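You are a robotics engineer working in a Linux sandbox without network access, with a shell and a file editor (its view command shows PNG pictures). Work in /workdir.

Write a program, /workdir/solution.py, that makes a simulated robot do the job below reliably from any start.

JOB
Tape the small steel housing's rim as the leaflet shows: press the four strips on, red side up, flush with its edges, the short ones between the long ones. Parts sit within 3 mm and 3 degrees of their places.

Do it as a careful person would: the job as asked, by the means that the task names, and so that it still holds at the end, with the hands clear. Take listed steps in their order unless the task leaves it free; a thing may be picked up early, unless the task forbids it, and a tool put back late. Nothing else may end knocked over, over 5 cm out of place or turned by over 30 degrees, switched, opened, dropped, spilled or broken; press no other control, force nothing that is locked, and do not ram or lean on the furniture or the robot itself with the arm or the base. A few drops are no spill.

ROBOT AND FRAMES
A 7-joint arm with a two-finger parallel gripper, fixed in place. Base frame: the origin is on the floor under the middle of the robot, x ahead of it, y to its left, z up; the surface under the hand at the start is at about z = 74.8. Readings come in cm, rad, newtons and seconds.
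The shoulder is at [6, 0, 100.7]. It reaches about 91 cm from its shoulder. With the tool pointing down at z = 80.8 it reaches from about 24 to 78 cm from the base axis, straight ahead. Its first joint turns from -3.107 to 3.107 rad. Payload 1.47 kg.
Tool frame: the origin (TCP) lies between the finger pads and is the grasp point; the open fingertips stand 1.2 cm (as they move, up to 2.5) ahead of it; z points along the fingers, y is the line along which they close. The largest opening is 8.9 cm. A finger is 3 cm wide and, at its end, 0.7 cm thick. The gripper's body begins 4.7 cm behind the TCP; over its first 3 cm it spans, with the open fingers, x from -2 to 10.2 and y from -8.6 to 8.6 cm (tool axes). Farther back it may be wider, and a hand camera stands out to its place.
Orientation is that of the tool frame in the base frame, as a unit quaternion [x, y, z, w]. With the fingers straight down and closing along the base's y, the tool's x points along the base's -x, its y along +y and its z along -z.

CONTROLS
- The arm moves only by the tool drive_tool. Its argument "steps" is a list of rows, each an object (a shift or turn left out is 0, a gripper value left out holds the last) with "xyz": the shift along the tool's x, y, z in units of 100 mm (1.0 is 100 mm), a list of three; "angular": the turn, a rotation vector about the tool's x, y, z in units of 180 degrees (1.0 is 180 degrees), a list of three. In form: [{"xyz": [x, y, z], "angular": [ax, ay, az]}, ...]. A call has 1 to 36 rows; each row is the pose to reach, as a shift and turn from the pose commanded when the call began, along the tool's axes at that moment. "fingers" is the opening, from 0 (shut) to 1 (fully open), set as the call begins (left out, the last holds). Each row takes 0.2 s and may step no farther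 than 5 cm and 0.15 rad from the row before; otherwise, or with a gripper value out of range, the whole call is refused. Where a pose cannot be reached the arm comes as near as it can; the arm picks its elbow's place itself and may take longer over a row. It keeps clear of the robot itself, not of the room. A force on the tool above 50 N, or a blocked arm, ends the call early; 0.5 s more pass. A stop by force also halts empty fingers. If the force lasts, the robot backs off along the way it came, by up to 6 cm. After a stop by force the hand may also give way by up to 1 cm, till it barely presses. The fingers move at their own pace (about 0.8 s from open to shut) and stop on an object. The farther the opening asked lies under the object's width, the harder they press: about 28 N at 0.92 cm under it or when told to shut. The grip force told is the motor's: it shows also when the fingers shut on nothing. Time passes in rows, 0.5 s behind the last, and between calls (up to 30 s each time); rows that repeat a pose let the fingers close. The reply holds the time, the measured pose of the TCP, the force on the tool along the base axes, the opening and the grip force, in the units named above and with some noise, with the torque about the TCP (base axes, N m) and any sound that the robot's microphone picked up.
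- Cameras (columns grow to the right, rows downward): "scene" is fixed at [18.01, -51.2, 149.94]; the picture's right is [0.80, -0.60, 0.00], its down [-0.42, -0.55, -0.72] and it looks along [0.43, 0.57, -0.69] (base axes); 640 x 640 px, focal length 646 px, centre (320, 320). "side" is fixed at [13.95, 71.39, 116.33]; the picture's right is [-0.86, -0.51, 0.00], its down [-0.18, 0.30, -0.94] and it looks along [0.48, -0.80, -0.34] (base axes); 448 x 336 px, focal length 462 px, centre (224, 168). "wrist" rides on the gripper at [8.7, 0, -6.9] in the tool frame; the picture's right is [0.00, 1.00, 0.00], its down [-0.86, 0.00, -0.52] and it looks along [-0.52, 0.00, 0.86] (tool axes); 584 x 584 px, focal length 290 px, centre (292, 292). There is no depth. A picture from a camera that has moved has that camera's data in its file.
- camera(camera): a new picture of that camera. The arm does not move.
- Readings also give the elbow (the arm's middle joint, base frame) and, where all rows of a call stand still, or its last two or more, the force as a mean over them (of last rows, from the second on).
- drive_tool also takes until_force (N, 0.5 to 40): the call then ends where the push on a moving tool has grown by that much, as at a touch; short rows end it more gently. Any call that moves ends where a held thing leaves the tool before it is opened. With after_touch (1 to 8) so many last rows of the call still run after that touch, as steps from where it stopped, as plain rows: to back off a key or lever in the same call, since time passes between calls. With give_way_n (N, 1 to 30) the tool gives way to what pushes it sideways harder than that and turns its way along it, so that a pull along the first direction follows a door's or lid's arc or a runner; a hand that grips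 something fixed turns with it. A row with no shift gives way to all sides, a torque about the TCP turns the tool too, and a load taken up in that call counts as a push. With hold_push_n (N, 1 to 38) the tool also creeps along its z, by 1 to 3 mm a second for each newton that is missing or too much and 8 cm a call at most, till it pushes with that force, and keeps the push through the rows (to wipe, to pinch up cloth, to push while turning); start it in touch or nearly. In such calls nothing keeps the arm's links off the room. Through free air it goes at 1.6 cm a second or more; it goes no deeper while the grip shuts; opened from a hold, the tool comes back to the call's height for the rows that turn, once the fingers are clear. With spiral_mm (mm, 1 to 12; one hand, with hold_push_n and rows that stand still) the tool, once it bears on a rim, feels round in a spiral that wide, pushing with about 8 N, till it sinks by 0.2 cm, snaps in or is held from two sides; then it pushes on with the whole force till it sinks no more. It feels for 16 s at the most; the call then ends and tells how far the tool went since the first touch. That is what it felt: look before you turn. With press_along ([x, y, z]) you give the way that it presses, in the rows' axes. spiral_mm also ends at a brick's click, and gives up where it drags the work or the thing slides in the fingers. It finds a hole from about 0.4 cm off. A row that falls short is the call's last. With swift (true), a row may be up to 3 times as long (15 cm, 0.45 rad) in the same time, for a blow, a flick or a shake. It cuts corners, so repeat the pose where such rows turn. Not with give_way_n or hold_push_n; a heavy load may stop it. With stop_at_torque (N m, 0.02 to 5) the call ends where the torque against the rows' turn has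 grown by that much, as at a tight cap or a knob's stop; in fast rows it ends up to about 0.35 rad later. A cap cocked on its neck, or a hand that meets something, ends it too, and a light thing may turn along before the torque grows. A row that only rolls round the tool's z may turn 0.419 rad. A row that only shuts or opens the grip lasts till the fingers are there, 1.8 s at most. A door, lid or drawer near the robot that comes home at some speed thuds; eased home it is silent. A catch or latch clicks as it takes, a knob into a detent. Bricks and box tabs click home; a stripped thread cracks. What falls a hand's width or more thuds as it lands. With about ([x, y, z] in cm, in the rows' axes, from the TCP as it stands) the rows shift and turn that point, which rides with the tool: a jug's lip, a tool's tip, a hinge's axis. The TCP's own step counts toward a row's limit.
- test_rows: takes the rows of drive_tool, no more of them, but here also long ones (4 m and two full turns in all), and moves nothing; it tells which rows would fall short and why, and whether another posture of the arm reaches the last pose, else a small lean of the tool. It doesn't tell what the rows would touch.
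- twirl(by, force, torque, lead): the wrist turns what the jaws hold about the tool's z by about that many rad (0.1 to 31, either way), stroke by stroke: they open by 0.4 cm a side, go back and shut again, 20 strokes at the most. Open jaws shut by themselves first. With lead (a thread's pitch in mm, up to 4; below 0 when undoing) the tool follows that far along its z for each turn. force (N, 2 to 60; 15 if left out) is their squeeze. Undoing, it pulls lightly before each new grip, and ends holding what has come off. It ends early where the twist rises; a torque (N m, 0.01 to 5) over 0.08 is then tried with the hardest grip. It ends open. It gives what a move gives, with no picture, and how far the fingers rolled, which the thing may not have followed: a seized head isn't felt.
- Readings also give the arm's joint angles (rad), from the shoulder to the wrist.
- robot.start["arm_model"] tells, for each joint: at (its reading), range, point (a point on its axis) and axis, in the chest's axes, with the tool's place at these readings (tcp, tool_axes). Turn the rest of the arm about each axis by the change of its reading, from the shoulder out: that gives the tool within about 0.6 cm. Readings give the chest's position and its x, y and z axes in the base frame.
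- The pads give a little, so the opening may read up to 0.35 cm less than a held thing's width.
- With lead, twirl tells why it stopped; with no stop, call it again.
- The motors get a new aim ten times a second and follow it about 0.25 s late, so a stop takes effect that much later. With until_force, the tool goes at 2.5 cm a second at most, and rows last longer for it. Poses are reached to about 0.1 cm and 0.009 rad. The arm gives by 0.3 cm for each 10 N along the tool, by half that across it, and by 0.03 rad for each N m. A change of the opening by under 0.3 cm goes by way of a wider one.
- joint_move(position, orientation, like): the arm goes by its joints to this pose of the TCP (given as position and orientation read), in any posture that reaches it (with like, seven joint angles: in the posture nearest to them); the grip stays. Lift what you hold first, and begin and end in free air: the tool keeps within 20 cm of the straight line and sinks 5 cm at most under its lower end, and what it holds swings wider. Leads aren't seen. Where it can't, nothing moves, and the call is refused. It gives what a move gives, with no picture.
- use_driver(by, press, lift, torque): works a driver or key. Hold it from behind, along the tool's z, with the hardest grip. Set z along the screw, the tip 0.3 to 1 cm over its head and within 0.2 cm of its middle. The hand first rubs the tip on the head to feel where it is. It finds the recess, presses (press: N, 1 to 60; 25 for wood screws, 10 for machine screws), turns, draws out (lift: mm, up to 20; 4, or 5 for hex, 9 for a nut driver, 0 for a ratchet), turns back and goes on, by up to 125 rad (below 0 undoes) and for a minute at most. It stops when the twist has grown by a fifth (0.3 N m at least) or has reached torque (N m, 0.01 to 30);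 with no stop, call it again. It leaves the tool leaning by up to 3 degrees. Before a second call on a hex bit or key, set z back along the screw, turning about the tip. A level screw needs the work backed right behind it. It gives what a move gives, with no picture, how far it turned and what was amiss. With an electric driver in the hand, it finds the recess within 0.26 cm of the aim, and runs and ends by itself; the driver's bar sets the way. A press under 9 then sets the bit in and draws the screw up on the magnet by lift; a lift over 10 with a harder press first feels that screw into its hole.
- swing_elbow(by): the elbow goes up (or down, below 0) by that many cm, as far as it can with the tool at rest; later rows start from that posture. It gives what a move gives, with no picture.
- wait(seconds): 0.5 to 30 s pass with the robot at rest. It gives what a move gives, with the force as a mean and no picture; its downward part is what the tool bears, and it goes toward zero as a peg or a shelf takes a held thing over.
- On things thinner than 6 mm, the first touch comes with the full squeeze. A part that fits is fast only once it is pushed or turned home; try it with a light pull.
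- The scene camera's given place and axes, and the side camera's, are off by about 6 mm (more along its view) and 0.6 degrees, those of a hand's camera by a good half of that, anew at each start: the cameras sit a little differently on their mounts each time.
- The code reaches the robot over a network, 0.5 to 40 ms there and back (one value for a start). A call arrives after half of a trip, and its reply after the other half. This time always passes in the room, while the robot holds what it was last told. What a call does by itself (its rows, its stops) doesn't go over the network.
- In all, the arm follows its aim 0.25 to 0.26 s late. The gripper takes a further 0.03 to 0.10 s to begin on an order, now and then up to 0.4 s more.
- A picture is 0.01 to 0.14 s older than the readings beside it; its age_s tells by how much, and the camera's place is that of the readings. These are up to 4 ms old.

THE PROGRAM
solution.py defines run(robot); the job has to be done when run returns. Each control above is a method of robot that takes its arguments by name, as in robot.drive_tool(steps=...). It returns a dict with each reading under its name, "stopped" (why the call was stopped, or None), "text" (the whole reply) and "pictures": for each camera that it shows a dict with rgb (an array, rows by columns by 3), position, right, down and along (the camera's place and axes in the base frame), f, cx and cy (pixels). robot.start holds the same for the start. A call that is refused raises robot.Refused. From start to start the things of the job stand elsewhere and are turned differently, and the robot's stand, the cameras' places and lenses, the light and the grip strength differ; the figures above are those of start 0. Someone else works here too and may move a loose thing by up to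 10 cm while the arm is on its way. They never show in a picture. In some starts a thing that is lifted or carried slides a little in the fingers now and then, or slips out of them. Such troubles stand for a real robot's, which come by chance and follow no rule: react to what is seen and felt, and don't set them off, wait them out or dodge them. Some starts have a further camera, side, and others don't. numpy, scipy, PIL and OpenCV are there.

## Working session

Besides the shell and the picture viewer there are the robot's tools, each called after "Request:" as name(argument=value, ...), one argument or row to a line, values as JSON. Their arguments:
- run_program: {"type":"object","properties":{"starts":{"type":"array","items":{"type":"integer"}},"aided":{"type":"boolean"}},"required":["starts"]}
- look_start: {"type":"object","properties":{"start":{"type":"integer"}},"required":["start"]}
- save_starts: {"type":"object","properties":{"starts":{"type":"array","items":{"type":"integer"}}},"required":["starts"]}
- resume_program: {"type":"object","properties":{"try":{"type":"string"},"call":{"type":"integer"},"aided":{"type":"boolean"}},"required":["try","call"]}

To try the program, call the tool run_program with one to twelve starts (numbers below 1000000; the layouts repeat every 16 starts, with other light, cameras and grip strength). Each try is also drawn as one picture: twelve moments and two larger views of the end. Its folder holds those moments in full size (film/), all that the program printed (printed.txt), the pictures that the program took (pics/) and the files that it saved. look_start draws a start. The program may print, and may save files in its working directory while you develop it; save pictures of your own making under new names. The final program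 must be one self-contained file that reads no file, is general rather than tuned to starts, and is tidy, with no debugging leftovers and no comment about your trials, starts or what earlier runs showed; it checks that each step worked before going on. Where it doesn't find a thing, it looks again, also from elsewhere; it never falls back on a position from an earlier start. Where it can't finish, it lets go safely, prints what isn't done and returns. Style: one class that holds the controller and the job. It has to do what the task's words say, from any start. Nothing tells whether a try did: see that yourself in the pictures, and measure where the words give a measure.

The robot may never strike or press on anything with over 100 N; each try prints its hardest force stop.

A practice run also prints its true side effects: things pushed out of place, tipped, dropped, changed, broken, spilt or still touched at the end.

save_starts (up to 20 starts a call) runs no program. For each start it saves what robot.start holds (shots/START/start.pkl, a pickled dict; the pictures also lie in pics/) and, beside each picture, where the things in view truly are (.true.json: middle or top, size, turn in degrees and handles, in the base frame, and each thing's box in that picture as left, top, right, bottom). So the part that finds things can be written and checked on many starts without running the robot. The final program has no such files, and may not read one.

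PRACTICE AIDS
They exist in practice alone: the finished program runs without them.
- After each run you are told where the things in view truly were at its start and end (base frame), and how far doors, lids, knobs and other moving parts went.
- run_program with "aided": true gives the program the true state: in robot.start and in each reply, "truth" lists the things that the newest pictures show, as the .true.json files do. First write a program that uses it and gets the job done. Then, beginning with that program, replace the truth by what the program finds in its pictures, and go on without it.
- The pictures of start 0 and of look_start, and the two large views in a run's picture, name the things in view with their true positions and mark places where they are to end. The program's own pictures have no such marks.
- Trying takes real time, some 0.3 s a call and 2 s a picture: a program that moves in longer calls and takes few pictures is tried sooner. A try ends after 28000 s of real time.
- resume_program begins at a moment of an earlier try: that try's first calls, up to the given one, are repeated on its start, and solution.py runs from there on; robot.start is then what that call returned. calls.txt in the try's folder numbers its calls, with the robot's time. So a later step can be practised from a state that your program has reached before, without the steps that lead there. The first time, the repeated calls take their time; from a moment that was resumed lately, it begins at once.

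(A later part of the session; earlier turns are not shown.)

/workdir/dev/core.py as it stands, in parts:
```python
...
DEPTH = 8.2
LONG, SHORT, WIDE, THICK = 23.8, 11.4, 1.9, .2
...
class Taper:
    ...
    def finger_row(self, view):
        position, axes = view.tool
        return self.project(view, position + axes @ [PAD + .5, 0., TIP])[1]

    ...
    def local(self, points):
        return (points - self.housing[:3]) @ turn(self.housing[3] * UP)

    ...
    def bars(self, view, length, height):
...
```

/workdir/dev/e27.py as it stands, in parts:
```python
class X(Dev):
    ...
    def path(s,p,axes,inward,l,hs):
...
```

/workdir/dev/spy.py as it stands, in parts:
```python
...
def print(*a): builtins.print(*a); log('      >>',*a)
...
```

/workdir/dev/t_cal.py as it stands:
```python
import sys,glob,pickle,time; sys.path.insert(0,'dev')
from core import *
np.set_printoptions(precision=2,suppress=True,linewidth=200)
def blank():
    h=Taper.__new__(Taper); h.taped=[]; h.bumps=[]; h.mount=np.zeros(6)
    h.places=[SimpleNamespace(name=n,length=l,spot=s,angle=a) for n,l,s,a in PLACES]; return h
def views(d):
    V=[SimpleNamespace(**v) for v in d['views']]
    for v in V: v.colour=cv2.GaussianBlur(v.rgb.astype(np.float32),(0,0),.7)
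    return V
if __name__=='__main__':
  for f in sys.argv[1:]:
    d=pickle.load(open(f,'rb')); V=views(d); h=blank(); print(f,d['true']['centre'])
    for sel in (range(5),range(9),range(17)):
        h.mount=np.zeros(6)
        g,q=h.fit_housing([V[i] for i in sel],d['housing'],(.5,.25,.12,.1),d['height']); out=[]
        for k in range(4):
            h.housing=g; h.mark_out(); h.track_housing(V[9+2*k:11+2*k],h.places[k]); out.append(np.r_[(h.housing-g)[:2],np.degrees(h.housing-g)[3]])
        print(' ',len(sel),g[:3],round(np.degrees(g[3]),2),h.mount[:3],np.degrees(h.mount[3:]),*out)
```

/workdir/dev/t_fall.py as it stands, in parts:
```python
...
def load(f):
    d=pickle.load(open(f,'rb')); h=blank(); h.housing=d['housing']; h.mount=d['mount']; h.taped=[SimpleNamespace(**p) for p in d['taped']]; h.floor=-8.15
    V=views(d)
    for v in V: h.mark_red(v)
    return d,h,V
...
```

```bash
cd /workdir && sed -n 330,680p dev/core.py
```

```text
    @staticmethod
    def chain(strip):
        heading, roll, slopes = strip.shape[3], strip.shape[4], strip.shape[5:]
        axes = turn(heading * UP) @ turn([roll, 0, 0])
        links = np.cos(slopes)[:, None] * axes[:, 0] + np.sin(slopes)[:, None] * axes[:, 2]
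        nodes = np.vstack([np.zeros(3), np.cumsum(links, axis=0)]) * strip.length / len(links)
        return nodes - nodes[len(links) // 2:][:2].mean(axis=0) + strip.shape[:3], links, axes[:, 1]

    def strip_outline(self, strip):
        nodes, links, side = self.chain(strip)
        spine = np.concatenate([nodes[:-1] + share * np.diff(nodes, axis=0) for share in (.15, .38, .62, .85)])
        tips = np.concatenate([nodes[[0, -1]] + share * WIDE * side for share in (-.25, 0, .25)])
        points = np.vstack([spine + side * WIDE / 2, spine - side * WIDE / 2, tips])
        tangents = np.vstack([np.tile(links, (8, 1)), np.tile(side, (6, 1))])
        outward = np.vstack([np.repeat([side, -side], len(spine), axis=0), np.tile([-links[0], links[-1]], (3, 1))])
        return np.array([points, tangents, outward])

    def fit_strip(self, views, strip, reaches=(.9, .6, .3, .15)):
        def outlines(reach):
            outline = self.strip_outline(strip)
            edges = [self.trace(view, view.redness, outline, reach) for view in views]
            for view, edge in zip(views, edges):
                edge.seen &= ~self.hidden(view, outline[0]) & (self.core_at(view, outline[0] - .5 * outline[2]) >= 0)
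                edge.found &= edge.seen & (edge.strength > 10)
                edge.seen &= edge.found | (self.core_at(view, outline[0] + .3 * outline[2]) >= 0)
            return edges

        for reach in reaches:
            edges, before = outlines(reach), strip.shape

            def misfit(values):
                points = self.strip_outline(SimpleNamespace(length=strip.length, shape=values[:-1]))[0]
                return np.r_[self.errors(views, edges, points, reach, values[-1]), values[-1] / .3,
                             2.5 * np.sin(2 * values[4]), 2 * np.diff(values[5:-1]), .5 * (values[:-1] - before)]

            shape = least_squares(misfit, np.r_[before, 0], x_scale='jac', max_nfev=12).x[:-1]
            strip = SimpleNamespace(length=strip.length, shape=shape)
        edges = outlines(.1)
        good = np.array([edge.found & (abs(edge.shift) < 1.5) for edge in edges])
        seen = np.array([edge.seen for edge in edges])
        ends = [(good[:, end::2].sum(), seen[:, end::2].sum()) for end in (-6, -5)]
        strip.match = min([good.sum() / max(seen.sum(), 1)] + [(hit + 2) / (count + 2) + .3 for hit, count in ends])
        strip.share = np.mean(good.sum(axis=0) >= min(2, len(views)))
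        strip.ends = [hit > 1 for hit, _ in ends]
        strip.sure = all(strip.ends) and min(strip.share, strip.match) > .85
        return strip

    def red_depth(self, views, points):
        depths = []
        for view in views:
            eye, axes = self.camera(view)
            depth = self.core_at(view, points) * abs((points - eye) @ axes[:, 2]) / view.focal
            depths.append(np.where((depth < 0) | self.hidden(view, points), np.nan, depth))
        return np.array(depths)

    def red_points(self, views, spot):
        levels = self.housing[2] + np.arange(-DEPTH - 1.5, 4.5, .3)
        grid = np.arange(-24, 24.1, .4)
        points = np.stack(np.meshgrid(grid + spot[0], grid + spot[1], levels), axis=-1).reshape(-1, 3)
        points = points[(self.local(points)[:, 1] < HALF[1] + 6) | (np.hypot(*points.T[:2]) < 74)]
        points = points[sum(self.core_at(view, points) > 1 for view in views) >= 2]
        depths = self.red_depth(views, points)
        depth = np.nan_to_num(depths, nan=9).min(axis=0)
        keep = (depth > .35) & (np.isfinite(depths).sum(axis=0) >= 2)
        return points[keep], np.minimum(depth[keep], 1) ** 3

    @staticmethod
    def densest_run(points, weights):
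        best = 0, None
        for heading in np.radians(np.arange(0, 180, 3)):
            plan = points @ turn(heading * UP)
            cells = ((plan - plan.min(axis=0))[:, :2] / [1, .4]).astype(int)
            density = np.zeros(cells.max(axis=0) + 1)
            np.add.at(density, tuple(cells.T), weights)
            density = cv2.blur(np.sqrt(density), (3, 13), borderType=cv2.BORDER_CONSTANT)
            if density.max() > best[0]:
                best = density.max(), cells - np.unravel_index(density.argmax(), density.shape)
        cells = best[1]
        band = abs(cells[:, 1]) <= 3
        filled = np.unique(cells[band, 0])
        runs = np.split(filled, np.flatnonzero(np.diff(filled) > 4) + 1)
        return band & np.isin(cells[:, 0], min(runs, key=lambda run: abs(run).min()))

    def guesses(self, views, points, weights):
        flat = np.r_[np.linalg.eigh(np.cov(points[:, :2].T, aweights=weights))[1][:, -1], 0]
        axis = np.linalg.eigh(np.cov(points.T, aweights=weights ** 2))[1][:, -1]
        bins = np.floor(points @ axis * np.sign(axis @ flat) / 1.5)
        slices = [bins == k for k in np.unique(bins)]
        slices = [part for part in slices if weights[part].sum() > .25 * weights.sum() / len(slices)]
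        if len(slices) < 3:
            return []
        spine = np.array([np.average(points[part], axis=0, weights=weights[part] ** 2) for part in slices])
        spine[1:-1] = (spine[:-2] + 2 * spine[1:-1] + spine[2:]) / 4
        outs = spine[[0, -1]] - spine[[2, -3]]
        outs *= 20 / np.linalg.norm(outs, axis=1, keepdims=True)
        spine = np.vstack([spine[0] + outs[0], spine, spine[-1] + outs[1]])
        arc = np.r_[0, np.cumsum(np.linalg.norm(np.diff(spine, axis=0), axis=1))]
        spine = np.column_stack([np.interp(np.arange(0, arc[-1], .1), arc, spine[:, k]) for k in range(3)])
        votes = np.nansum(np.sign(self.red_depth(views, spine) - .02), axis=0) / len(views)
        votes -= .02 * (spine[:, 2] < self.housing[2] - DEPTH - 1)
        windows = [(np.convolve(votes, np.ones(round(length * 10)), 'valid'), length) for length in (LONG, SHORT)]
        strips = []
        for sums, length in windows:
            if sums.max() > .6 * max(sums.max() for sums, _ in windows):
                nodes = spine[(sums.argmax() + np.linspace(0, length * 10 - 1, LINKS[length] + 1)).astype(int)]
                links = np.diff(nodes, axis=0)
                strips.append(SimpleNamespace(length=length, shape=np.r_[
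                    nodes[len(links) // 2:][:2].mean(axis=0), np.arctan2(flat[1], flat[0]), 0,
                    np.arctan2(links[:, 2], links @ flat)]))
        return strips

    def find_strips(self, views, spot):
        for view in views:
            self.mark_red(view)
        points, weights = self.red_points(views, spot)
        strips = []
        for _ in range(6):
            if len(points) < 30:
                break
            run = self.densest_run(points, weights)
            if run.sum() > 20:
                fits = [self.fit_strip(views, guess) for guess in self.guesses(views, points[run], weights[run])]
                fits = [fit for fit in fits if fit.match > .75 and fit.share > .45]
                strips += sorted(fits, key=lambda fit: -fit.match - .3 * fit.share)[:1]
            points, weights = points[~run], weights[~run]
        return strips

    def bars(self, view, length, height):
        eye, axes = self.camera(view)
        redness = view.redness[:int(self.finger_row(view))]
        for share in (.3, .65):
            mask = (redness > share * np.percentile(redness, 25)).astype(np.uint8)
            for contour in cv2.findContours(mask, cv2.RETR_LIST, cv2.CHAIN_APPROX_SIMPLE)[0]:
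                rays = np.c_[(contour[:, 0] - view.centre) / view.focal, np.ones(len(contour))] @ axes.T
                plan = eye + rays * (height - eye[2]) / np.minimum(rays[:, 2:], -.1)
                centre, size, angle = cv2.minAreaRect(plan[:, :2].astype(np.float32))
                if abs(max(size) - length) < 2 and min(size) < 3.5:
                    yield np.r_[centre, height, np.radians(angle + 90 * (size[1] > size[0]))]

    def find_fallen(self, views, length):
        fits = []
        for roll, height in ((0., THICK), (np.pi / 2, WIDE / 2)):
            guesses = []
            for view in views:
                for bar in self.bars(view, length, self.housing[2] - DEPTH + height):
                    guess = SimpleNamespace(length=length, shape=np.r_[bar, roll, np.zeros(LINKS[length])])
                    if not self.among(guess, guesses, .4):
                        guesses.append(guess)
            fits += [self.fit_strip(views, guess) for guess in guesses]
        return fits

    def spot_housing(self, view):
        cell, size, pad, level = .33, 300, 55, TABLE + 8
        image = cv2.GaussianBlur(cv2.cvtColor(view.rgb, cv2.COLOR_RGB2LAB).astype(np.float32), (0, 0), 1.2)
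        lens = np.array([[view.focal, 0, view.centre[0]], [0, view.focal, view.centre[1]], [0, 0, 1]]) @ view.axes.T
        scales = np.exp(np.arange(-.3, .3, .025))
        scales = scales[abs((view.eye[2] - level) * (1 - 1 / scales)) < 6]
        best = 0, None
        for heading in np.radians(np.arange(0, 180, 4)):
            steps = cell * turn(heading * UP)[:, :2]
            origin = [55., 0., level] - steps @ [size / 2, size / 2] - view.eye
            plan = cv2.warpPerspective(image, lens @ np.c_[steps, origin], (size, size),
                                       flags=cv2.INTER_LINEAR | cv2.WARP_INVERSE_MAP, borderValue=(np.nan,) * 3)
            lines = []
            for half, flat in zip(HALF, (plan, plan.transpose(1, 0, 2))):
                edge = np.linalg.norm(cv2.blur(np.nan_to_num(flat[2:] - flat[:-2]), (7, 1)), axis=2)
                edge = cv2.blur(edge / (edge + 8), (int(1.8 * (half - RIM) / cell) | 1, 1))
                lines.append(np.pad(edge, ((pad + 1, pad + 1), (0, 0))))
            for scale in scales:
                sides = []
                for axis in (0, 1):
                    for sign in (-1, 1):
                        outer, inner, between = (
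                            lines[axis][pad + sign * round((HALF[1 - axis] - inset) * scale / cell):][:size]
                            for inset in (0, RIM, RIM / 2))
                        side = np.sqrt(abs(outer * inner)) - between
                        sides.append(side.T if axis else side)
                score = np.mean(sides, axis=0) + np.min(sides, axis=0)
                if score.max() > best[0]:
                    cells = np.unravel_index(score.argmax(), score.shape)[::-1]
                    best = score.max(), np.r_[view.eye + (origin + steps @ cells) / scale, heading]
        return best[1] if best[0] > .7 else None

    def housing_views(self):
        yield from (self.view(self.robot.start['pictures'][name]) for name in ('scene', 'wrist'))
        for position in ((52., 0.), (48., -22.), (48., 22.), (36., 0.)):
            self.home(np.r_[position, TABLE + 35], 0.)
            yield self.view(self.robot.camera(camera='scene')['pictures']['scene'])
            yield self.snap()

    def facing(self, heading, near=None):
        near = self.heading(self.axes) if near is None else near
        bearing = np.arctan2(self.housing[1], self.housing[0])
        return min(wrap(heading + np.array([0, np.pi])),
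                   key=lambda option: abs(option - near) + 9 * (abs(option - bearing) > 2.2))

    def find_housing(self):
        for view in self.housing_views():
            self.housing = self.spot_housing(view)
            if self.housing is None:
                continue
            self.housing[3] -= np.pi * (self.local(SHOULDER)[1] > 0)
            across = self.facing(self.housing[3] + np.pi / 2, 0.)
            self.home(self.within_reach(np.r_[self.housing[:2], TABLE + 32], upright(across)), across)
            views = self.look(self.housing[:3], across, 26., [0.])
            closer = self.spot_housing(views[0])
            if closer is None:
                continue
            closer[3] -= np.pi * round((closer[3] - self.housing[3]) / np.pi)
            self.housing, match = self.fit_housing(views, closer, (1., .6, .3))
            if match < .6:
                continue
            centre, aside = self.housing[:3], 5 * upright(across)[:, 1]
            views += self.look(centre, across - np.pi / 2, 31., (-.3, .25))
            views += self.look(centre + aside, across - np.pi / 2, 17., [-.1])
            views += self.look(centre, across, 26., (-.35, .35))
            height = self.feel_rim(across)
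            views += self.look(centre - aside, across + np.pi / 2, 17., [-.1])
            views += self.look(centre, across + np.pi / 2, 31., (-.3, .25))
            self.housing, match = self.fit_housing(views, self.housing, (.9, .5, .25, .12, .1), height)
            if match > .75 and height is not None:
                return
            self.mount = np.zeros(6)
        raise RuntimeError('the housing was not found')

    def feel_rim(self, heading):
        self.fingers(.5)
        self.travel(self.world([0, RIM / 2 - HALF[1], TIP + 5]), upright(heading))
        self.travel(self.position - 3 * UP)
        touched = self.touch(-4 * UP, step=.15)
        height = self.position[2] - TIP
        self.travel(self.position + 4 * UP)
        self.fingers(OPEN)
        return height if touched else None

    def stations(self, length):
        while self.hints[length]:
            yield self.hints[length].pop()
        side = -1 if length == LONG else 1
        spots = [self.world([side * u, v, -4]) for u, v in ((27, 2), (-27, 2), (0, -18), (0, 0), (25, -20), (-25, -20))]
        for heading, height in ((self.housing[3], 33.), (self.housing[3] + np.pi / 2, 27.)):
            yield from ((spot, heading, height) for spot in spots)

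    def find_strip(self, length):
        doubted, fallback = [], None
        for spot, heading, height in self.stations(length):
            for _ in range(3):
                views = self.look(spot, self.facing(heading), height)
                strips = [strip for strip in self.find_strips(views, spot) if strip.length == length or not strip.sure]
                strips = [strip for strip in strips if strip.sure or not self.among(strip, doubted, 1.)]
                if not strips:
                    break
                strips.sort(key=lambda strip: (self.among(strip, self.racked[length], 1.5), not strip.sure,
                                               np.hypot(*strip.shape[:2])))
                strip = strips[0]
                if strip.sure:
                    return self.remember(strip, strips)
                doubted.append(strip)
                if strip.length == length and strip.share > .6 and any(strip.ends):
                    fallback = strip
                spot, heading, height = self.station(strip, length)
            if fallback is not None:
                return self.remember(fallback, [fallback])
        raise LookupError('it is nowhere to be seen')

    def remember(self, strip, strips):
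        strips = [other for other in strips if other.length == strip.length]
        if not self.racked[strip.length]:
            self.racked[strip.length] = strips
            self.hints[strip.length] += [self.station(other, strip.length) for other in strips
                                         if not self.among(other, [strip], 1.5)]
        self.hints[strip.length].append(self.station(strip, strip.length))
        return strip

    def station(self, strip, length):
        return self.chain(strip)[0].mean(axis=0), strip.shape[3], 12 + .8 * length

    @staticmethod
    def among(strip, others, distance):
        return any(np.linalg.norm(other.shape[:3] - strip.shape[:3]) < distance for other in others)

    def ground(self, points):
        local = self.local(points)
        beyond = (abs(local[..., :2]) - HALF).max(axis=-1)
        height = np.select([beyond < -RIM - .3, beyond < .3, beyond < 2.8], [1.4 - DEPTH, .2, 1.2 - DEPTH], self.floor)
        height = np.maximum(height, np.where(abs(local[..., 0]) < 34, 1.4 * (local[..., 1] - HALF[1] - 4.5), 0) - DEPTH)
        height += self.housing[2]
        for bump in self.bumps:
            near = np.linalg.norm(points[..., :2] - bump[:2], axis=-1) < 1.2
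            height = np.where(near, np.maximum(height, bump[2]), height)
        return height

    def clearance(self, position, axes):
        points = position + HAND @ axes.T
        return np.min(points[:, 2] - self.ground(points))

    def spine(self, strip):
        nodes = self.chain(strip)[0]
        arcs = np.arange(-strip.length / 2, strip.length / 2 + .01, .1)
        knots = np.linspace(-strip.length / 2, strip.length / 2, len(nodes))
        return arcs, np.column_stack([np.interp(arcs, knots, nodes[:, k]) for k in range(3)])

    def plan_grip(self, strip):
        arcs, spine = self.spine(strip)
        roll = strip.shape[4] * (abs(strip.shape[4]) > .15)
        plane = turn(strip.shape[3] * UP) @ turn([roll, 0, 0])
        tips = np.array([(x, y, TIP) for x in (-PAD, 0, PAD) for y in (-2.3, -1, 1, 2.3)])
        bearing = np.arctan2(strip.shape[1], strip.shape[0])
        best = np.inf, None
        for flip in (0., np.pi):
            for pitch in np.radians([0, -10, 10, -20, 20, -30, 30]):
                axes = plane @ upright(flip, pitch)
                if abs(self.heading(axes) - bearing) > 2.5:
                    continue
                for arc, point in zip(arcs[10:-10:5], spine[10:-10:5]):
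                    position = point - TIP * axes[:, 2] - (DEEP - PAD * abs(np.sin(pitch))) * plane[:, 2]
                    feet = position + tips @ axes.T
                    raised = position + max(0, np.max(self.ground(feet) - feet[:, 2])) * plane[:, 2]
                    depth = self.grip_depth(spine, raised, axes)
                    cost = (4 * max(0, DEEP - .15 - depth) + .1 * abs(arc) + abs(pitch)
                            + .1 * abs(self.heading(axes) - self.heading(self.axes)))
                    if (depth > .55 and cost < best[0] and self.reaches(raised + 5 * UP, axes)
                            and self.clearance(raised, axes) > .3):
                        best = cost, SimpleNamespace(position=raised, axes=axes, up=plane[:, 2], depth=depth,
                                                     spare=min(.9, np.linalg.norm(raised - position)))
        return best[1]

    @staticmethod
    def grip_depth(spine, position, axes):
        local = (spine - position) @ axes
        depths = np.sort(TIP - local[(abs(local[:, 0]) < PAD) & (local[:, 2] > -1.5), 2])
        return depths[-8] if len(depths) >= 12 else 0.

    def pick(self, strip):
        arcs, spine = self.spine(strip)
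        self.floor = -DEPTH + (.8 if self.local(spine)[:, 2].min() > .6 - DEPTH else .05)
        for _ in range(4):
            grip = self.plan_grip(strip)
            if grip is None:
                return self.peel(strip)
            hover = grip.position + (grip.depth + 1.5) * grip.up
            self.approach(hover, grip.axes, grip.up)
            self.touch(grip.position - grip.spare * grip.up - self.position, step=.15)
            if self.grip_depth(spine, self.position, self.axes) > max(.55, grip.depth - .35):
                break
            self.bumps += [self.position + self.axes @ [x, y, TIP] for x in (-1, 1) for y in (-1.8, 1.8)]
            self.travel(hover, step=1.)
        else:
            raise RuntimeError('something keeps the fingers from the strip')
        if not self.shut(SHUT):
            raise RuntimeError('the fingers did not catch the strip')
```

```bash
cd /workdir && sed -n 680,1100p dev/core.py; cat dev/spy.py
```

```text
            raise RuntimeError('the fingers did not catch the strip')
        self.carrying = True
        local = (spine - self.position) @ self.axes
        inside = np.flatnonzero((abs(local[:, 0]) < PAD) & (local[:, 2] < TIP) & (local[:, 2] > -1.5))
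        sign = np.sign(local[inside[-1], 0] - local[inside[0], 0])
        inside = inside[::int(sign)]
        if not self.among(strip, self.racked[strip.length], .3):
            self.draw(self.position + np.arange(0, .35 * strip.length, .1)[:, None] * UP)
        return SimpleNamespace(points=local[inside] * [1, 0, 1], arcs=sign * arcs[inside], length=strip.length, droop=.55)

    def shut(self, width, **options):
        self.note(self.robot.drive_tool(steps=[{}] * 4, fingers=width / SPAN, **options))
        return self.holding()

    def approach(self, hover, axes, up=UP):
        self.rise()
        above = hover + max(0, self.housing[2] + 3 - self.corner(hover, axes)[2]) * up
        self.travel(self.within_reach(above, axes), axes)
        self.travel(hover, axes, step=2.)
        self.settle(hover, axes, slack=.15)

    def plan_nip(self, strip):
        nodes, links, _ = self.chain(strip)
        best = np.inf, None
        for joint, inward in ((nodes[1], links[0]), (nodes[-2], -links[-1])):
            for heading in wrap(strip.shape[3] + np.array([0, np.pi])):
                forward = upright(heading)[:, 0] * np.sign(upright(heading)[:, 0] @ inward)
                axes = turn(-NIP * np.cross(forward, UP)) @ upright(heading)
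                position = joint - STUB * inward - THICK * UP - self.corner(np.zeros(3), axes)
                poses = [self.bent((position, axes), joint, forward, *step)
                         for step in self.ruck_steps(strip.length)[::1 if strip.length == LONG else 3]]
                room = min(self.clearance(*pose) for pose in poses)
                cost = (2 * abs(inward[2]) + max(0, 1.5 - room) + .1 * abs(heading - self.heading(self.axes))
                        + 9 * (abs(heading - np.arctan2(joint[1], joint[0])) > 2.5) + self.tries(joint))
                if cost < best[0] and room > .2 and all(self.reaches(*pose) for pose in poses):
                    best = cost, (position, axes, forward)
        if best[1] is None:
            raise LookupError('it lies where the fingers cannot get at it')
        return best[1]

    def tries(self, point):
        return sum(np.linalg.norm(point - other) < 3 for other in self.nipped)

    @staticmethod
    def ruck_steps(length):
        free = (LINKS[length] + 1) // 2 * length / LINKS[length]
        height = .57 * free
        run = free - np.sqrt((free - .37) ** 2 - height ** 2)
        return np.array([(run, height, 0), (run + .1, .9 * height, .65), (.7 * SLACK + .3 * run, .45 * height, .6),
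                         (SLACK, .25, 0)])

    @staticmethod
    def bent(pose, joint, forward, run, height, tilt):
        swing = turn(tilt * np.cross(forward, UP))
        return joint + run * forward + height * UP + swing @ (pose[0] - joint), swing @ pose[1]

    def draw(self, path):
        for _ in range(len(path) // 30 + 10):
            ahead = path[abs(path[:, 2] - self.position[2]).argmin():][:37]
            if len(ahead) < 4:
                return
            self.follow([(self.position + point - ahead[0], self.axes) for point in ahead[1:]], until_force=10.)
            if not self.holding():
                raise RuntimeError('the strip slipped out of the fingers')
        raise RuntimeError('the strip does not come off')

    def nip(self, position, axes):
        self.approach(position + 1.2 * UP, axes)
        self.settle(position + 1.2 * UP, axes, slack=.11)
        level = self.local(self.corner(position, axes))[2]
        if abs(level) > .5:
            return self.touch(-2.4 * UP, step=.15) and self.shut(TIGHT, give_way_n=1.)
        position = position - level * UP
        for _ in range(6):
            self.move(position, axes, step=.1, until_force=3.)
            caught = self.shut(TIGHT, give_way_n=1.)
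            if caught and self.reply['width'] < (WIDE + RIM) / 2:
                return True
            position[2] = self.position[2] + (.08 if caught else -.08)
            self.fingers(OPEN)
        return False

    def peel(self, strip):
        position, axes, forward = self.plan_nip(strip)
        corner = self.corner(position, axes)
        self.nipped.append(corner)
        if not self.nip(position, axes):
            raise RuntimeError('the fingers did not catch the strip')
        self.carrying = True
        start, nip = (self.position, self.axes), self.corner(self.position, self.axes)
        steps = self.ruck_steps(strip.length)
        run, height, _ = steps[0]
        shares = np.linspace(0, 1, int(height / .05))[:, None]
        self.draw(self.position + shares * (height * UP + run * np.sin(np.pi / 2 * shares) * forward))
        if strip.length == SHORT:
            along, runs = upright(self.heading(axes))[:, 0], np.array([-.3, .3])
            arc = (nip - corner - (SHORT / 2 - SHORT / LINKS[SHORT] + STUB) * forward) @ along
            points = self.corner(np.zeros(3), axes) + THICK * UP + runs[:, None] * along
            return SimpleNamespace(points=points @ axes, arcs=arc + runs, length=SHORT, droop=0.)
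        self.follow([self.bent(start, nip + STUB * forward, forward, *(before + (after - before) * k / count))
                     for before, after, count in zip(steps, steps[1:], (6, 3, 6)) for k in range(1, count + 1)])
        self.touch(-.6 * UP)
        self.release()
        return None

    def release(self):
        self.carrying = False
        self.fingers(OPEN + .4)
        self.move(self.position + 3 * UP, step=1.)
        self.fingers(OPEN)

    def plan_lay(self, hold, place):
        side = -np.sign(hold.arcs.mean()) or 1.
        end = -1 if side > 0 else 0
        chord = side * (hold.points[-1] - hold.points[0])
        best = np.inf, None
        for heading in wrap(place.heading + np.array([0, np.pi])):
            for pitch in np.radians(np.arange(-40, 41, 5)):
                axes = upright(heading, pitch)
                forward = upright(heading)[:, 0]
                slope = np.arctan2(-(axes @ chord)[2], side * (axes @ chord) @ forward)
                lift = -self.corner(np.zeros(3), axes)[2]
                outlet = axes @ hold.points[end]
                bow = (lift + outlet[2] - THICK) * np.tan(max(slope, 0) / 2)
                position = place.centre + (hold.arcs[end] - outlet @ forward + side * bow) * forward + lift * UP
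                cost = (abs(pitch) + 3 * max(0, slope - hold.droop, -slope - .05 * (hold.droop > 0)) + .2 * abs(heading - self.heading(self.axes))
                        + 9 * (abs(heading - np.arctan2(position[1], position[0])) > 2.5))
                if cost < best[0] and self.reaches(position + 6 * UP, axes) and self.clearance(position, axes) > .5:
                    best = cost, (position, axes, side * forward)
        if best[1] is None:
            raise LookupError('its place is out of reach')
        return best[1]

    def carry(self, hold, place):
        position, axes, tail = self.plan_lay(hold, place)
        longer = hold.length / 2 + abs(hold.arcs.mean())
        hang = longer * np.interp(longer, (5.7, 10., 17.6), (.15, .6, .95))
        slack = min(2.6 * abs(hold.arcs.mean()), hang ** 2 / longer * .75)
        top = 1.
        if np.linalg.norm((position - self.position)[:2]) < 2.5 and abs(self.heading(axes) - self.heading(self.axes)) < .15:
            top = np.clip((self.position[2] - position[2] - .7) / hang, .3, 1)
        else:
            self.rise(hang + 1.5)
            level = self.position[2]
            start = position + slack * tail + (hang + 1.5) * UP
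            for point, turned in self.route(start, place):
                pose = axes if turned else self.axes
                self.travel(self.within_reach(np.r_[self.world([*point, 0])[:2], level], pose), pose, step=2.)
            self.travel(self.within_reach(start, axes), axes, step=2.)
        self.follow([(self.within_reach(position + slack * share ** 2 * tail + (.7 + share * hang) * UP, axes), axes)
                     for share in np.linspace(top, 0, 6 + int(1.2 * hang))])
        self.travel(position + .25 * UP, axes)
        self.settle(position + .25 * UP, axes)
        self.release()

    def route(self, goal, place):
        here, there = self.local(self.position)[:2], self.local(goal)[:2]
        lane = -HALF[1] - 8
        if (abs(here) < HALF + 2).all():
            return []
        if place.length == LONG:
            line = here + np.linspace(0, .9, 30)[:, None] * (there - here)
            crossing = there[1] < 0 and (abs(line) < HALF - RIM + [0, .5]).all(axis=1).any()
            return [((here[0], lane), False), ((there[0], lane), True)] if crossing else []
        if here[1] > -HALF[1] and here[0] * np.sign(there[0]) > HALF[0]:
            return [((here[0], there[1]), False), (there, False)]
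        if here[1] > HALF[1] and abs(here[0]) < HALF[0] + 2:
            return [((there[0], here[1]), True)]
        return [((here[0], lane), False), ((there[0], lane), True)]

    def inspect(self, place):
        views = self.look(place.centre, self.facing(place.heading), 8 + .85 * place.length, (-.2, .2))
        for view in views:
            self.mark_red(view)
        self.track_housing(views, place)
        guess = SimpleNamespace(length=place.length, shape=np.r_[
            place.centre + THICK * UP, place.heading, np.zeros(LINKS[place.length] + 1)])
        strip = self.fit_strip(views, guess, (.6, .4, .25, .15))
        outline = self.strip_outline(strip)
        place.outline = (outline - np.outer([1, 0, 0], self.housing[:3])[:, None]) @ turn(self.housing[3] * UP)
        nodes = (self.chain(strip)[0] - place.centre) @ turn(place.heading * UP)
        self.seen = nodes, strip.match
        if strip.match < .7:
            return np.inf, np.inf
        return np.hypot(abs(nodes[:, 1]).max(), (nodes[0, 0] + nodes[-1, 0]) / 2), nodes[:, 2].max() - THICK

    def press(self, place):
        axes = upright(self.facing(place.heading))
        count = LINKS[place.length]
        runs = (np.arange(count) - (count - 1) / 2) * place.length / count
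        spots = [place.centre + run * axes[:, 0] + (TIP + THICK) * UP
                 for run in np.r_[runs[count // 2:], runs[count // 2 - 1::-1]]]
        self.fingers(.5)
        self.approach(spots[0] + 1.5 * UP, axes)
        for spot in spots:
            self.travel(spot + 1.3 * UP, axes)
            self.move(spot + .1 * UP, axes, step=.4)
            for _ in range(4):
                self.note(self.robot.drive_tool(steps=[{}] * 4, hold_push_n=20., give_way_n=2.))
                if self.reply['force'][2] > 16:
                    break
            else:
                raise RuntimeError('the fingers did not come to bear on the strip')
            self.travel(self.position + 1.6 * UP)
        self.fingers(OPEN)

    def lay(self, place):
        hints = self.hints[place.length]
        for _ in range(ATTEMPTS):
            try:
                hold = self.pick(self.find_strip(place.length))
                if hold is None:
                    continue
                self.carry(hold, place)
                hints[-1] = place.centre, place.heading, 12 + .8 * place.length
                if self.inspect(place)[0] < FLUSH:
                    hints.pop()
                    return
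                print(f'{place.name}: it is not flush with the rim; laying it again')
            except RuntimeError as trouble:
                print(f'{place.name}: {trouble}; trying again')
                if self.carrying:
                    back = (self.before - self.position)[:2]
                    spot = self.position[:2] + back * min(1, 6 / (np.linalg.norm(back) + .01))
                    hints.append((np.r_[spot, self.housing[2] - 6], self.heading(self.axes), 34.))
                self.let_go()
        raise LookupError('too many attempts failed')

    def tape(self, place):
        self.lay(place)
        try:
            for _ in range(3):
                try:
                    self.press(place)
                    if self.inspect(place)[1] < .25:
                        return
                    print(f'{place.name}: it does not lie flat; pressing again')
                except RuntimeError as trouble:
                    print(f'{place.name}: {trouble}; pressing again')
                    self.let_go()
            raise LookupError('it could not be pressed on')
        finally:
            self.taped.append(place)

    def let_go(self):
        if self.carrying and self.holding():
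            self.move(np.r_[self.position[:2], self.housing[2] - DEPTH], step=.4, until_force=4.)
        self.release()

    def run(self):
        self.fingers(OPEN)
        self.find_housing()
        self.mark_out()
        for place in self.places:
            try:
                self.tape(place)
            except LookupError as trouble:
                print(f'not done: the {place.name}, because {trouble}')
                self.let_go()
        self.rise(15)


def run(robot):
    Taper(robot).run()


import pickle, time, builtins
LIMIT=750
def print(*a): builtins.print(*a); log('      >>',*a)
def log(*a): builtins.print(*a,file=open('log.txt','a'))
np.set_printoptions(precision=2,suppress=True,linewidth=200)
class Spy:
    def __init__(s,r): s.r=r; s.start=r.start; s.truth=r.start.get('truth'); s.t=0; s.n=0
    def __getattr__(s,n):
        f=getattr(s.r,n)
        def g(**k):
            d=f(**k); s.n+=1; s.t=d.get('time_s',s.t)
            if n=='camera': s.truth=d.get('truth')
            open('replies.txt','a').write(f'--- {s.n} {n} {str(k)[:150]}\n'+d['text']+'\n')
            if 'out of reach' in d['text']: log('   !! reach',s.n,d['position'])
            if s.n>LIMIT: raise SystemError('dev limit')
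            if d.get('stopped') and 'as much as was asked' not in d['stopped'] and 'row 2: the held' not in d['stopped']: log('   !!',s.n,s.t,d['stopped'][:70],d['position'])
            return d
        return g
class Dev(Taper):
    def say(s,*a): log(f'[{s.robot.n} {s.robot.t:.0f}s]',*a)
    def true(s,key,near):
        ts=[t for t in s.robot.truth or [] if key in t['name']]
        return min(ts,key=lambda t:np.linalg.norm(np.array(t['centre'][:2])-near[:2])) if ts else None
    def inhand(s,tag):
        if s.robot.truth is None: return
        s.snap(); t=s.true('strip',s.position)
        if t: s.say('  hand',tag,'rel',np.array(t['centre'])-s.position+[0,0,TIP],t['yaw'],t['tilt'],np.array(t['foot_top_z'])-s.position[2]+TIP,s.reply['width'],s.reply['gripper_force'])
    def find_housing(s):
        Taper.find_housing(s); s.say('housing',s.housing[:3],np.degrees(s.housing[3]).round(2),s.mount[:3])
    def look(s,*a,**k):
        v=Taper.look(s,*a,**k); s.lastviews=v; return v
    def find_strips(s,views,spot):
        S=Taper.find_strips(s,views,spot)
        s.dump('f',views,spot)
        s.say('find at',s.local(spot),[(x.length,round(float(x.match),2),round(float(x.share),2)) for x in S]); return S
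    def dump(s,tag,views,spot):
        pickle.dump(dict(views=[{k:v for k,v in vars(v).items() if k not in('core','redness','colour')} for v in views],spot=spot,housing=s.housing,mount=s.mount,lens=(s.lens,s.lens_axes),taped=[vars(p) for p in s.taped],truth=s.robot.truth),open(f'{tag}_{s.robot.n:03d}.pkl','wb'))
    def find_strip(s,length):
        x=Taper.find_strip(s,length); s.say('strip',s.local(x.shape[:3]),np.degrees(x.shape[3:]).round(0)); return x
    def pick(s,strip):
        h=Taper.pick(s,strip)
        if h is None: return
        s.say('picked arcs',h.arcs[[0,-1]],'depth',TIP-h.points[[0,-1],2],'head',np.degrees(s.heading(s.axes)).round(0),s.reply['width'],s.reply['gripper_force']); return h
    def settle(s,p,R,slack=.06):
        n=s.robot.n; Taper.settle(s,p,R,slack)
        if slack<.1: s.say('  settled',s.robot.n-n,s.position-p,np.degrees(Rotation.from_matrix(s.axes@R.T).as_rotvec())); s.inhand('low')
    def follow(s,poses,**k):
        return Taper.follow(s,poses,**k)
    def let_go(s):
        if s.carrying:
            s.say('DROP at',s.local(s.position),'holding',s.holding()); s.robot.camera(camera='scene')
            for t in s.robot.truth or []:
                if 'strip' in t['name'] and np.linalg.norm(np.array(t['centre'])[:2]-s.position[:2])<16: s.say('    ',t['name'][:5],s.local(np.array(t['centre'])),t['yaw'],t['tilt'],t['foot_top_z'])
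        Taper.let_go(s)
    def rel(s,place):
        t=s.true('strip',place.centre); h=s.true('housing',place.centre)
        if t and h: return (np.array(t['centre'])-h['centre']-(place.centre-s.housing[:3]))[:2],t['yaw'],t['foot_top_z'],h['centre'][:2]
    def inspect(s,place):
        r=Taper.inspect(s,place); s.dump('i',s.lastviews,place.centre); n=s.seen[0]; R=turn(place.heading*UP); e=R@np.r_[(n[0,0]+n[-1,0])/2,n[:,1].mean(),0]
        s.say('INSPECT',place.name,np.round(r,2),'H',s.housing[:2],np.degrees(s.housing[3]).round(2),'seen',e[:2],'yaw',np.degrees((n[-1,1]-n[0,1])/place.length).round(1),'top',n[:,2].max().round(2),'m',round(s.seen[1],2),'true',s.rel(place)); return r
    def shut(s,*a,**k):
        r=Taper.shut(s,*a,**k)
        if k: s.say('  nip',r,s.reply['width'],s.local(s.corner(s.position,s.axes)),s.reply['force'])
        return r
    def peel(s,strip):
        s.say('  peel'); return Taper.peel(s,strip)
def run(robot):
    h=Dev(Spy(robot)); h.run()
    if h.robot.truth:
        h.look(h.housing[:3],0,26,[0.])
        for p in h.taped: h.say('END',p.name,h.rel(p))
def resumed(robot,f,cls=None):
    r=Spy(robot); r.start=dict(r.start,pictures=dict(wrist=dict(rgb=np.zeros((4,4,3)),position=[0,0,0],right=[1,0,0],down=[0,1,0],along=[0,0,1],f=1,cx=0,cy=0)))
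    h=(cls or Dev)(r); d=pickle.load(open('/workdir/runs/'+f,'rb')); h.lens,h.lens_axes=d.get('lens',(np.array([8.67,0,-6.94]),turn(np.radians([-24.39,-24.42,87.59])))); h.housing=d['housing']; h.mount=d['mount']; h.mark_out(); h.taped=h.places[:len(d['taped'])]
    for p,q in zip(h.taped,d['taped']): p.outline=q.get('outline')
    h.spot=d['spot']; return h
```

```bash
cd /workdir && cat dev/t_fall.py dev/mont.py dev/sum.py dev/rep.py; ls runs/046_start7 | head -50; ls runs/050_start7 | head -40
```

```text
import sys; sys.path.insert(0,'dev')
from t_cal import *
def load(f):
    d=pickle.load(open(f,'rb')); h=blank(); h.housing=d['housing']; h.mount=d['mount']; h.taped=[SimpleNamespace(**p) for p in d['taped']]; h.floor=-8.15
    V=views(d)
    for v in V: h.mark_red(v)
    return d,h,V
if __name__=='__main__':
  for f in sys.argv[1:]:
    d,h,V=load(f); t=time.time()
    for L in (LONG,SHORT):
        for s in h.find_fallen(V,L):
            n=h.chain(s)[0]; mid=(n[1:]+n[:-1])/2
            red=[np.median(map_coordinates(v.redness,h.project(v,mid)[:,::-1].T,order=1)) for v in V]
            print(f[5:],L,round(s.match,2),round(s.share,2),*np.array(s.ends)*1,h.local(s.shape[:3]),np.degrees(s.shape[3:]).round(0),np.round(red))
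import sys,cv2,numpy as np
# usage: mont.py out cols size files...
out,cols,size=sys.argv[1],int(sys.argv[2]),int(sys.argv[3]); ims=[]
for f in sys.argv[4:]:
    crop=None
    if '@' in f: f,c=f.split('@'); crop=list(map(int,c.split(',')))
    im=cv2.imread(f)
    if crop: im=im[crop[1]:crop[3],crop[0]:crop[2]]
    k=size/max(im.shape[:2]); im=cv2.resize(im,None,fx=k,fy=k,interpolation=cv2.INTER_CUBIC if k>1 else cv2.INTER_AREA)
    ims.append((im,f.split('/')[-1]))
Hh=max(i.shape[0] for i,_ in ims); W=max(i.shape[1] for i,_ in ims); o=[]
for im,n in ims:
    c=np.zeros((Hh,W,3),np.uint8); c[:im.shape[0],:im.shape[1]]=im; cv2.putText(c,n,(3,14),0,0.45,(0,255,255),1); o.append(c)
while len(o)%cols: o.append(np.zeros_like(o[0]))
cv2.imwrite(out,np.vstack([np.hstack(o[i:i+cols]) for i in range(0,len(o),cols)]))
import sys,re,glob
for r in sys.argv[1:]:
    L=open(r+'/log.txt').read().split('\n'); print('==',r,L[0][-60:])
    seen={}
    for l in L:
        l=l.replace('array','').replace(' strip','')
        if 'INSPECT' in l:
            m=re.search(r'INSPECT (\w+ \w+) \[(.*?)\].*seen (\[.*?\]) yaw (\S+).* m (\S+)',l); seen.setdefault(m[1],[]).append(' '.join(f'{m[2].split()[0]}{m[3]}y{m[4]}'.split())+('' if float(m[5])>.9 else ' m'+m[5]))
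        elif 'END' in l:
            m=re.search(r'END (\w+ \w+) \(\((\[.*?\])\), (\S+), (\[.*?\])',l)
            print('  ',m[1],'true',m[2],m[3],m[4],'| seen',*seen.get(m[1],[]),sep=' ') if m else print(l)
        elif 'DROP' in l or '>> ' in l and 'slipped' not in l or '!!' in l and 'left the tool' not in l or 'nip' in l or re.search(r'\]      (long|short)',l): print(' '.join(l.split())[:120])
    print('  ',L[-2][:12])
import sys,re
t=open(sys.argv[1]+'/replies.txt').read().split('--- ')[1:]
for b in t:
    n=int(b.split()[0])
    if int(sys.argv[2])<=n<=int(sys.argv[3]):
        g=lambda k:(re.search(r'^'+k+r': (.*)$',b,re.M) or [0,''])[1]
        st=[l for l in b.split('\n')[1:] if l and not re.match(r'(time_s|position|orientation|force|moment|width|gripper_force|joint|elbow|chest|stops so|taken)',l)]
        print(n,b.split()[1][:6],g('time_s'),g('position'),'F',g('force'),'w',g('width'),g('gripper_force'),' '.join(st)[:110])
calls.txt
f_025.pkl
f_043.pkl
f_115.pkl
f_184.pkl
f_245.pkl
f_263.pkl
f_269.pkl
f_275.pkl
f_281.pkl
f_287.pkl
f_293.pkl
f_299.pkl
f_305.pkl
f_311.pkl
f_317.pkl
f_323.pkl
f_329.pkl
f_335.pkl
f_341.pkl
film
film.png
log.txt
pics
printed.txt
replies.txt
solution.py
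calls.txt
f_033.pkl
f_051.pkl
f_126.pkl
f_132.pkl
f_138.pkl
f_144.pkl
f_150.pkl
f_156.pkl
f_162.pkl
f_168.pkl
f_174.pkl
f_180.pkl
f_186.pkl
f_192.pkl
f_198.pkl
f_204.pkl
f_210.pkl
f_219.pkl
f_287.pkl
film
film.png
i_075.pkl
i_120.pkl
i_247.pkl
i_281.pkl
i_308.pkl
i_342.pkl
log.txt
pics
printed.txt
replies.txt
solution.py
```

```bash
cd /workdir && cat dev/t_cal.py | head -30; cat > dev/showf.py <<'E'
import sys,pickle,cv2,numpy as np
# showf.py out size f.pkl...  -> rows of views
rows=[]
for f in sys.argv[3:]:
    d=pickle.load(open(f,'rb')); S=int(sys.argv[2])
    ims=[cv2.resize(cv2.cvtColor(v['rgb'],cv2.COLOR_RGB2BGR),(S,S),interpolation=cv2.INTER_AREA) for v in d['views']]
    while len(ims)<3: ims.append(np.zeros_like(ims[0]))
    r=np.hstack(ims); cv2.putText(r,f[-22:],(3,14),0,.5,(0,255,255),1); rows.append(r)
cv2.imwrite(sys.argv[1],np.vstack(rows))
E
python dev/showf.py /tmp/a.png 500 runs/046_start7/f_263.pkl runs/046_start7/f_269.pkl runs/050_start7/f_051.pkl
```

```text
import sys,glob,pickle,time; sys.path.insert(0,'dev')
from core import *
np.set_printoptions(precision=2,suppress=True,linewidth=200)
def blank():
    h=Taper.__new__(Taper); h.taped=[]; h.bumps=[]; h.mount=np.zeros(6)
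    h.places=[SimpleNamespace(name=n,length=l,spot=s,angle=a) for n,l,s,a in PLACES]; return h
def views(d):
    V=[SimpleNamespace(**v) for v in d['views']]
    for v in V: v.colour=cv2.GaussianBlur(v.rgb.astype(np.float32),(0,0),.7)
    return V
if __name__=='__main__':
  for f in sys.argv[1:]:
    d=pickle.load(open(f,'rb')); V=views(d); h=blank(); print(f,d['true']['centre'])
    for sel in (range(5),range(9),range(17)):
        h.mount=np.zeros(6)
        g,q=h.fit_housing([V[i] for i in sel],d['housing'],(.5,.25,.12,.1),d['height']); out=[]
        for k in range(4):
            h.housing=g; h.mark_out(); h.track_housing(V[9+2*k:11+2*k],h.places[k]); out.append(np.r_[(h.housing-g)[:2],np.degrees(h.housing-g)[3]])
        print(' ',len(sel),g[:3],round(np.degrees(g[3]),2),h.mount[:3],np.degrees(h.mount[3:]),*out)
```

View /tmp/a.png

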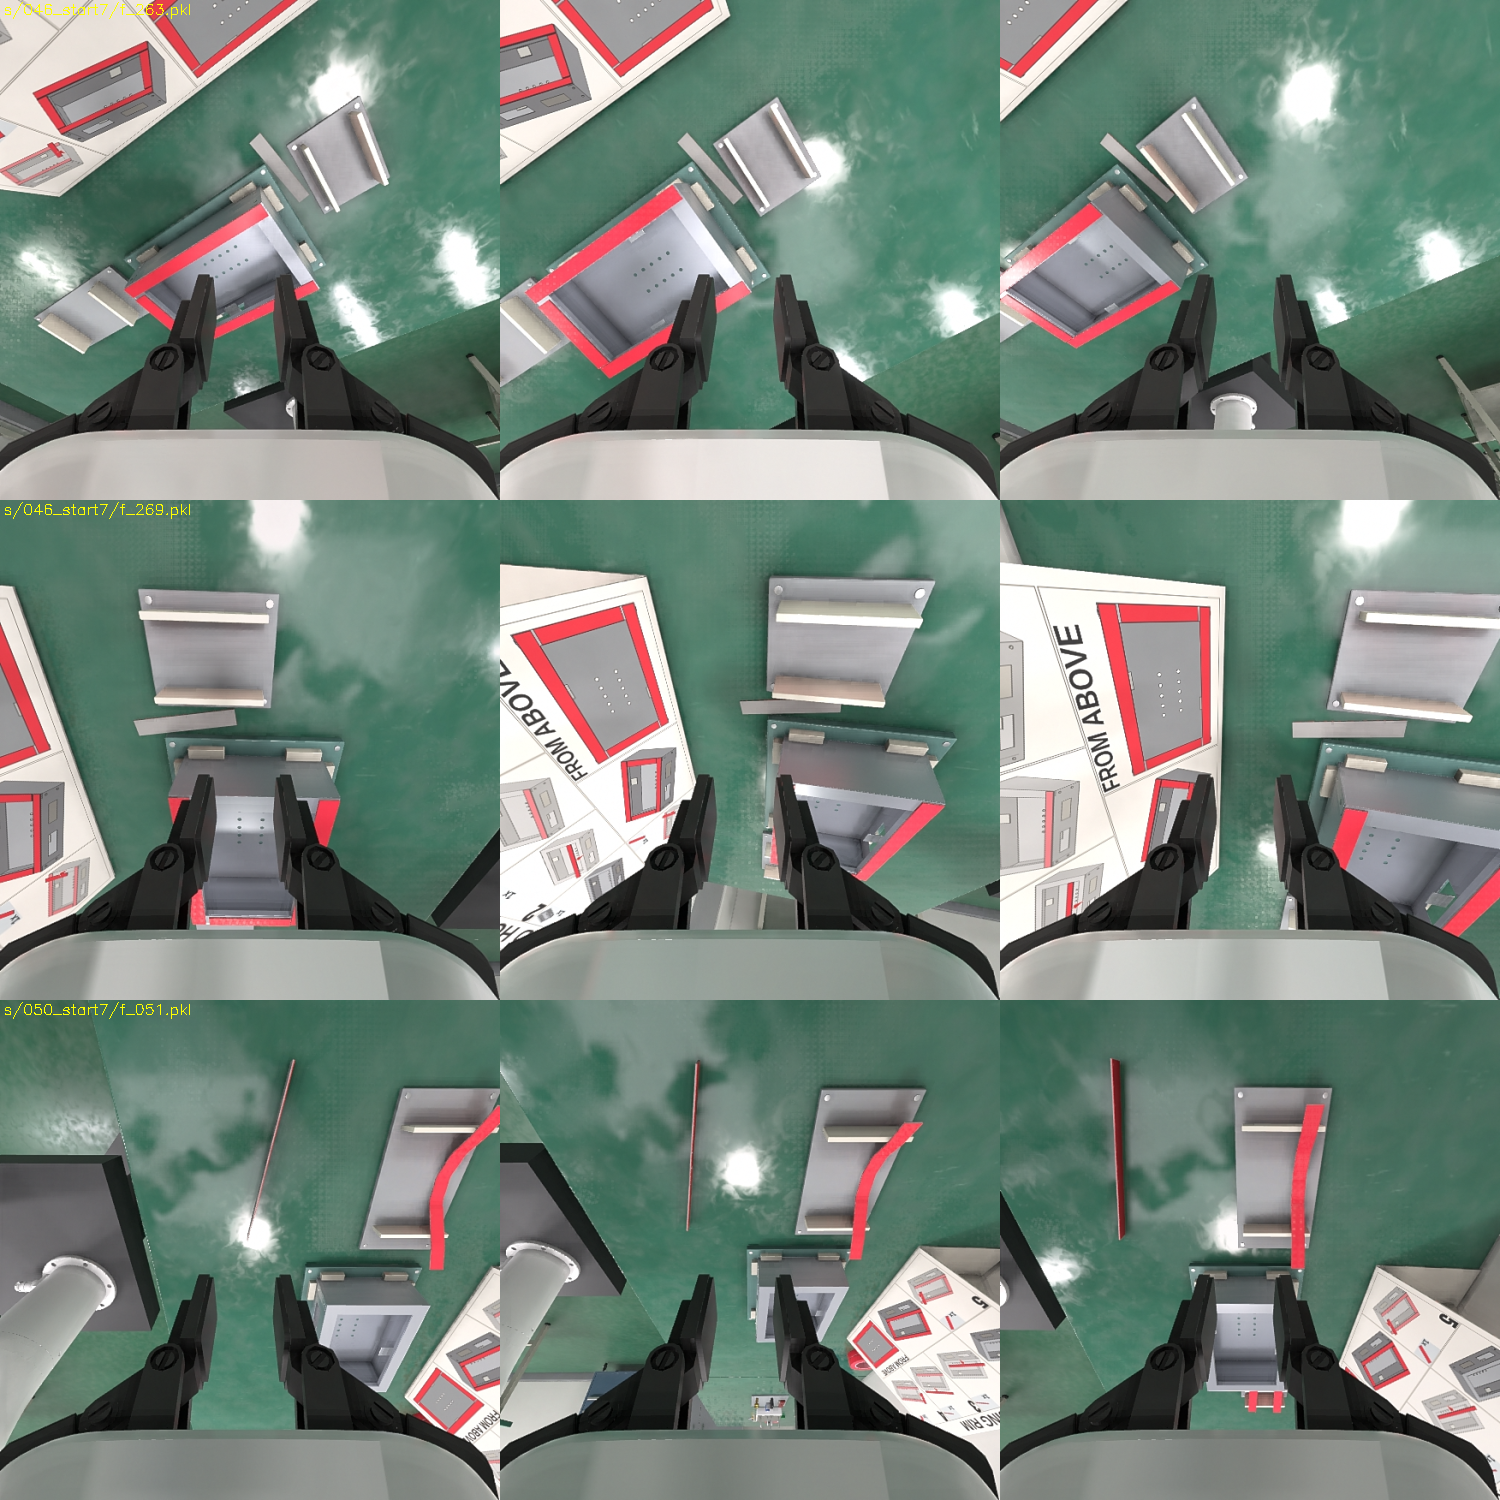

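```bash
cd /workdir && cat > /tmp/t.py <<'E'
import sys; sys.path.insert(0,'dev')
from t_fall import *
d,h,V=load('runs/046_start7/f_263.pkl')
print(h.housing, [ (t['name'][:6],h.local(np.array(t['centre'])),t['foot_top_z']) for t in d['truth'] if 'strip' in t['name']])
ims=[]
for v in V:
    r=v.redness[:int(h.finger_row(v))]; print(np.percentile(r,25), h.finger_row(v), [ (h.local(b[:3]),np.degrees(b[3]).round()) for b in h.bars(v,SHORT,h.housing[2]-DEPTH+.2)])
    ims.append(np.vstack([np.clip(v.redness*2+160,0,255)[:330],(v.redness>.3*np.percentile(r,25))[:330]*255,(v.core<0)[:330]*255]).astype(np.uint8))
cv2.imwrite('/tmp/a.png',np.hstack(ims))
E
python /tmp/t.py
```

```text
[57.35 -9.56 82.19 -1.57] [('long f', array([ 0.14, -6.95,  0.11]), [82.2, 82.4]), ('long f', array([0.04, 7.05, 0.11]), [82.2, 82.4]), ('short ', array([-11.06,  -0.15,   0.11]), [82.2, 82.4]), ('short ', array([15.75,  7.84, -8.09]), [74.0, 74.2])]
-40.573593 307.1872159442501 []
-46.284237 308.5812115347607 []
-46.181 306.841140352326 []
```

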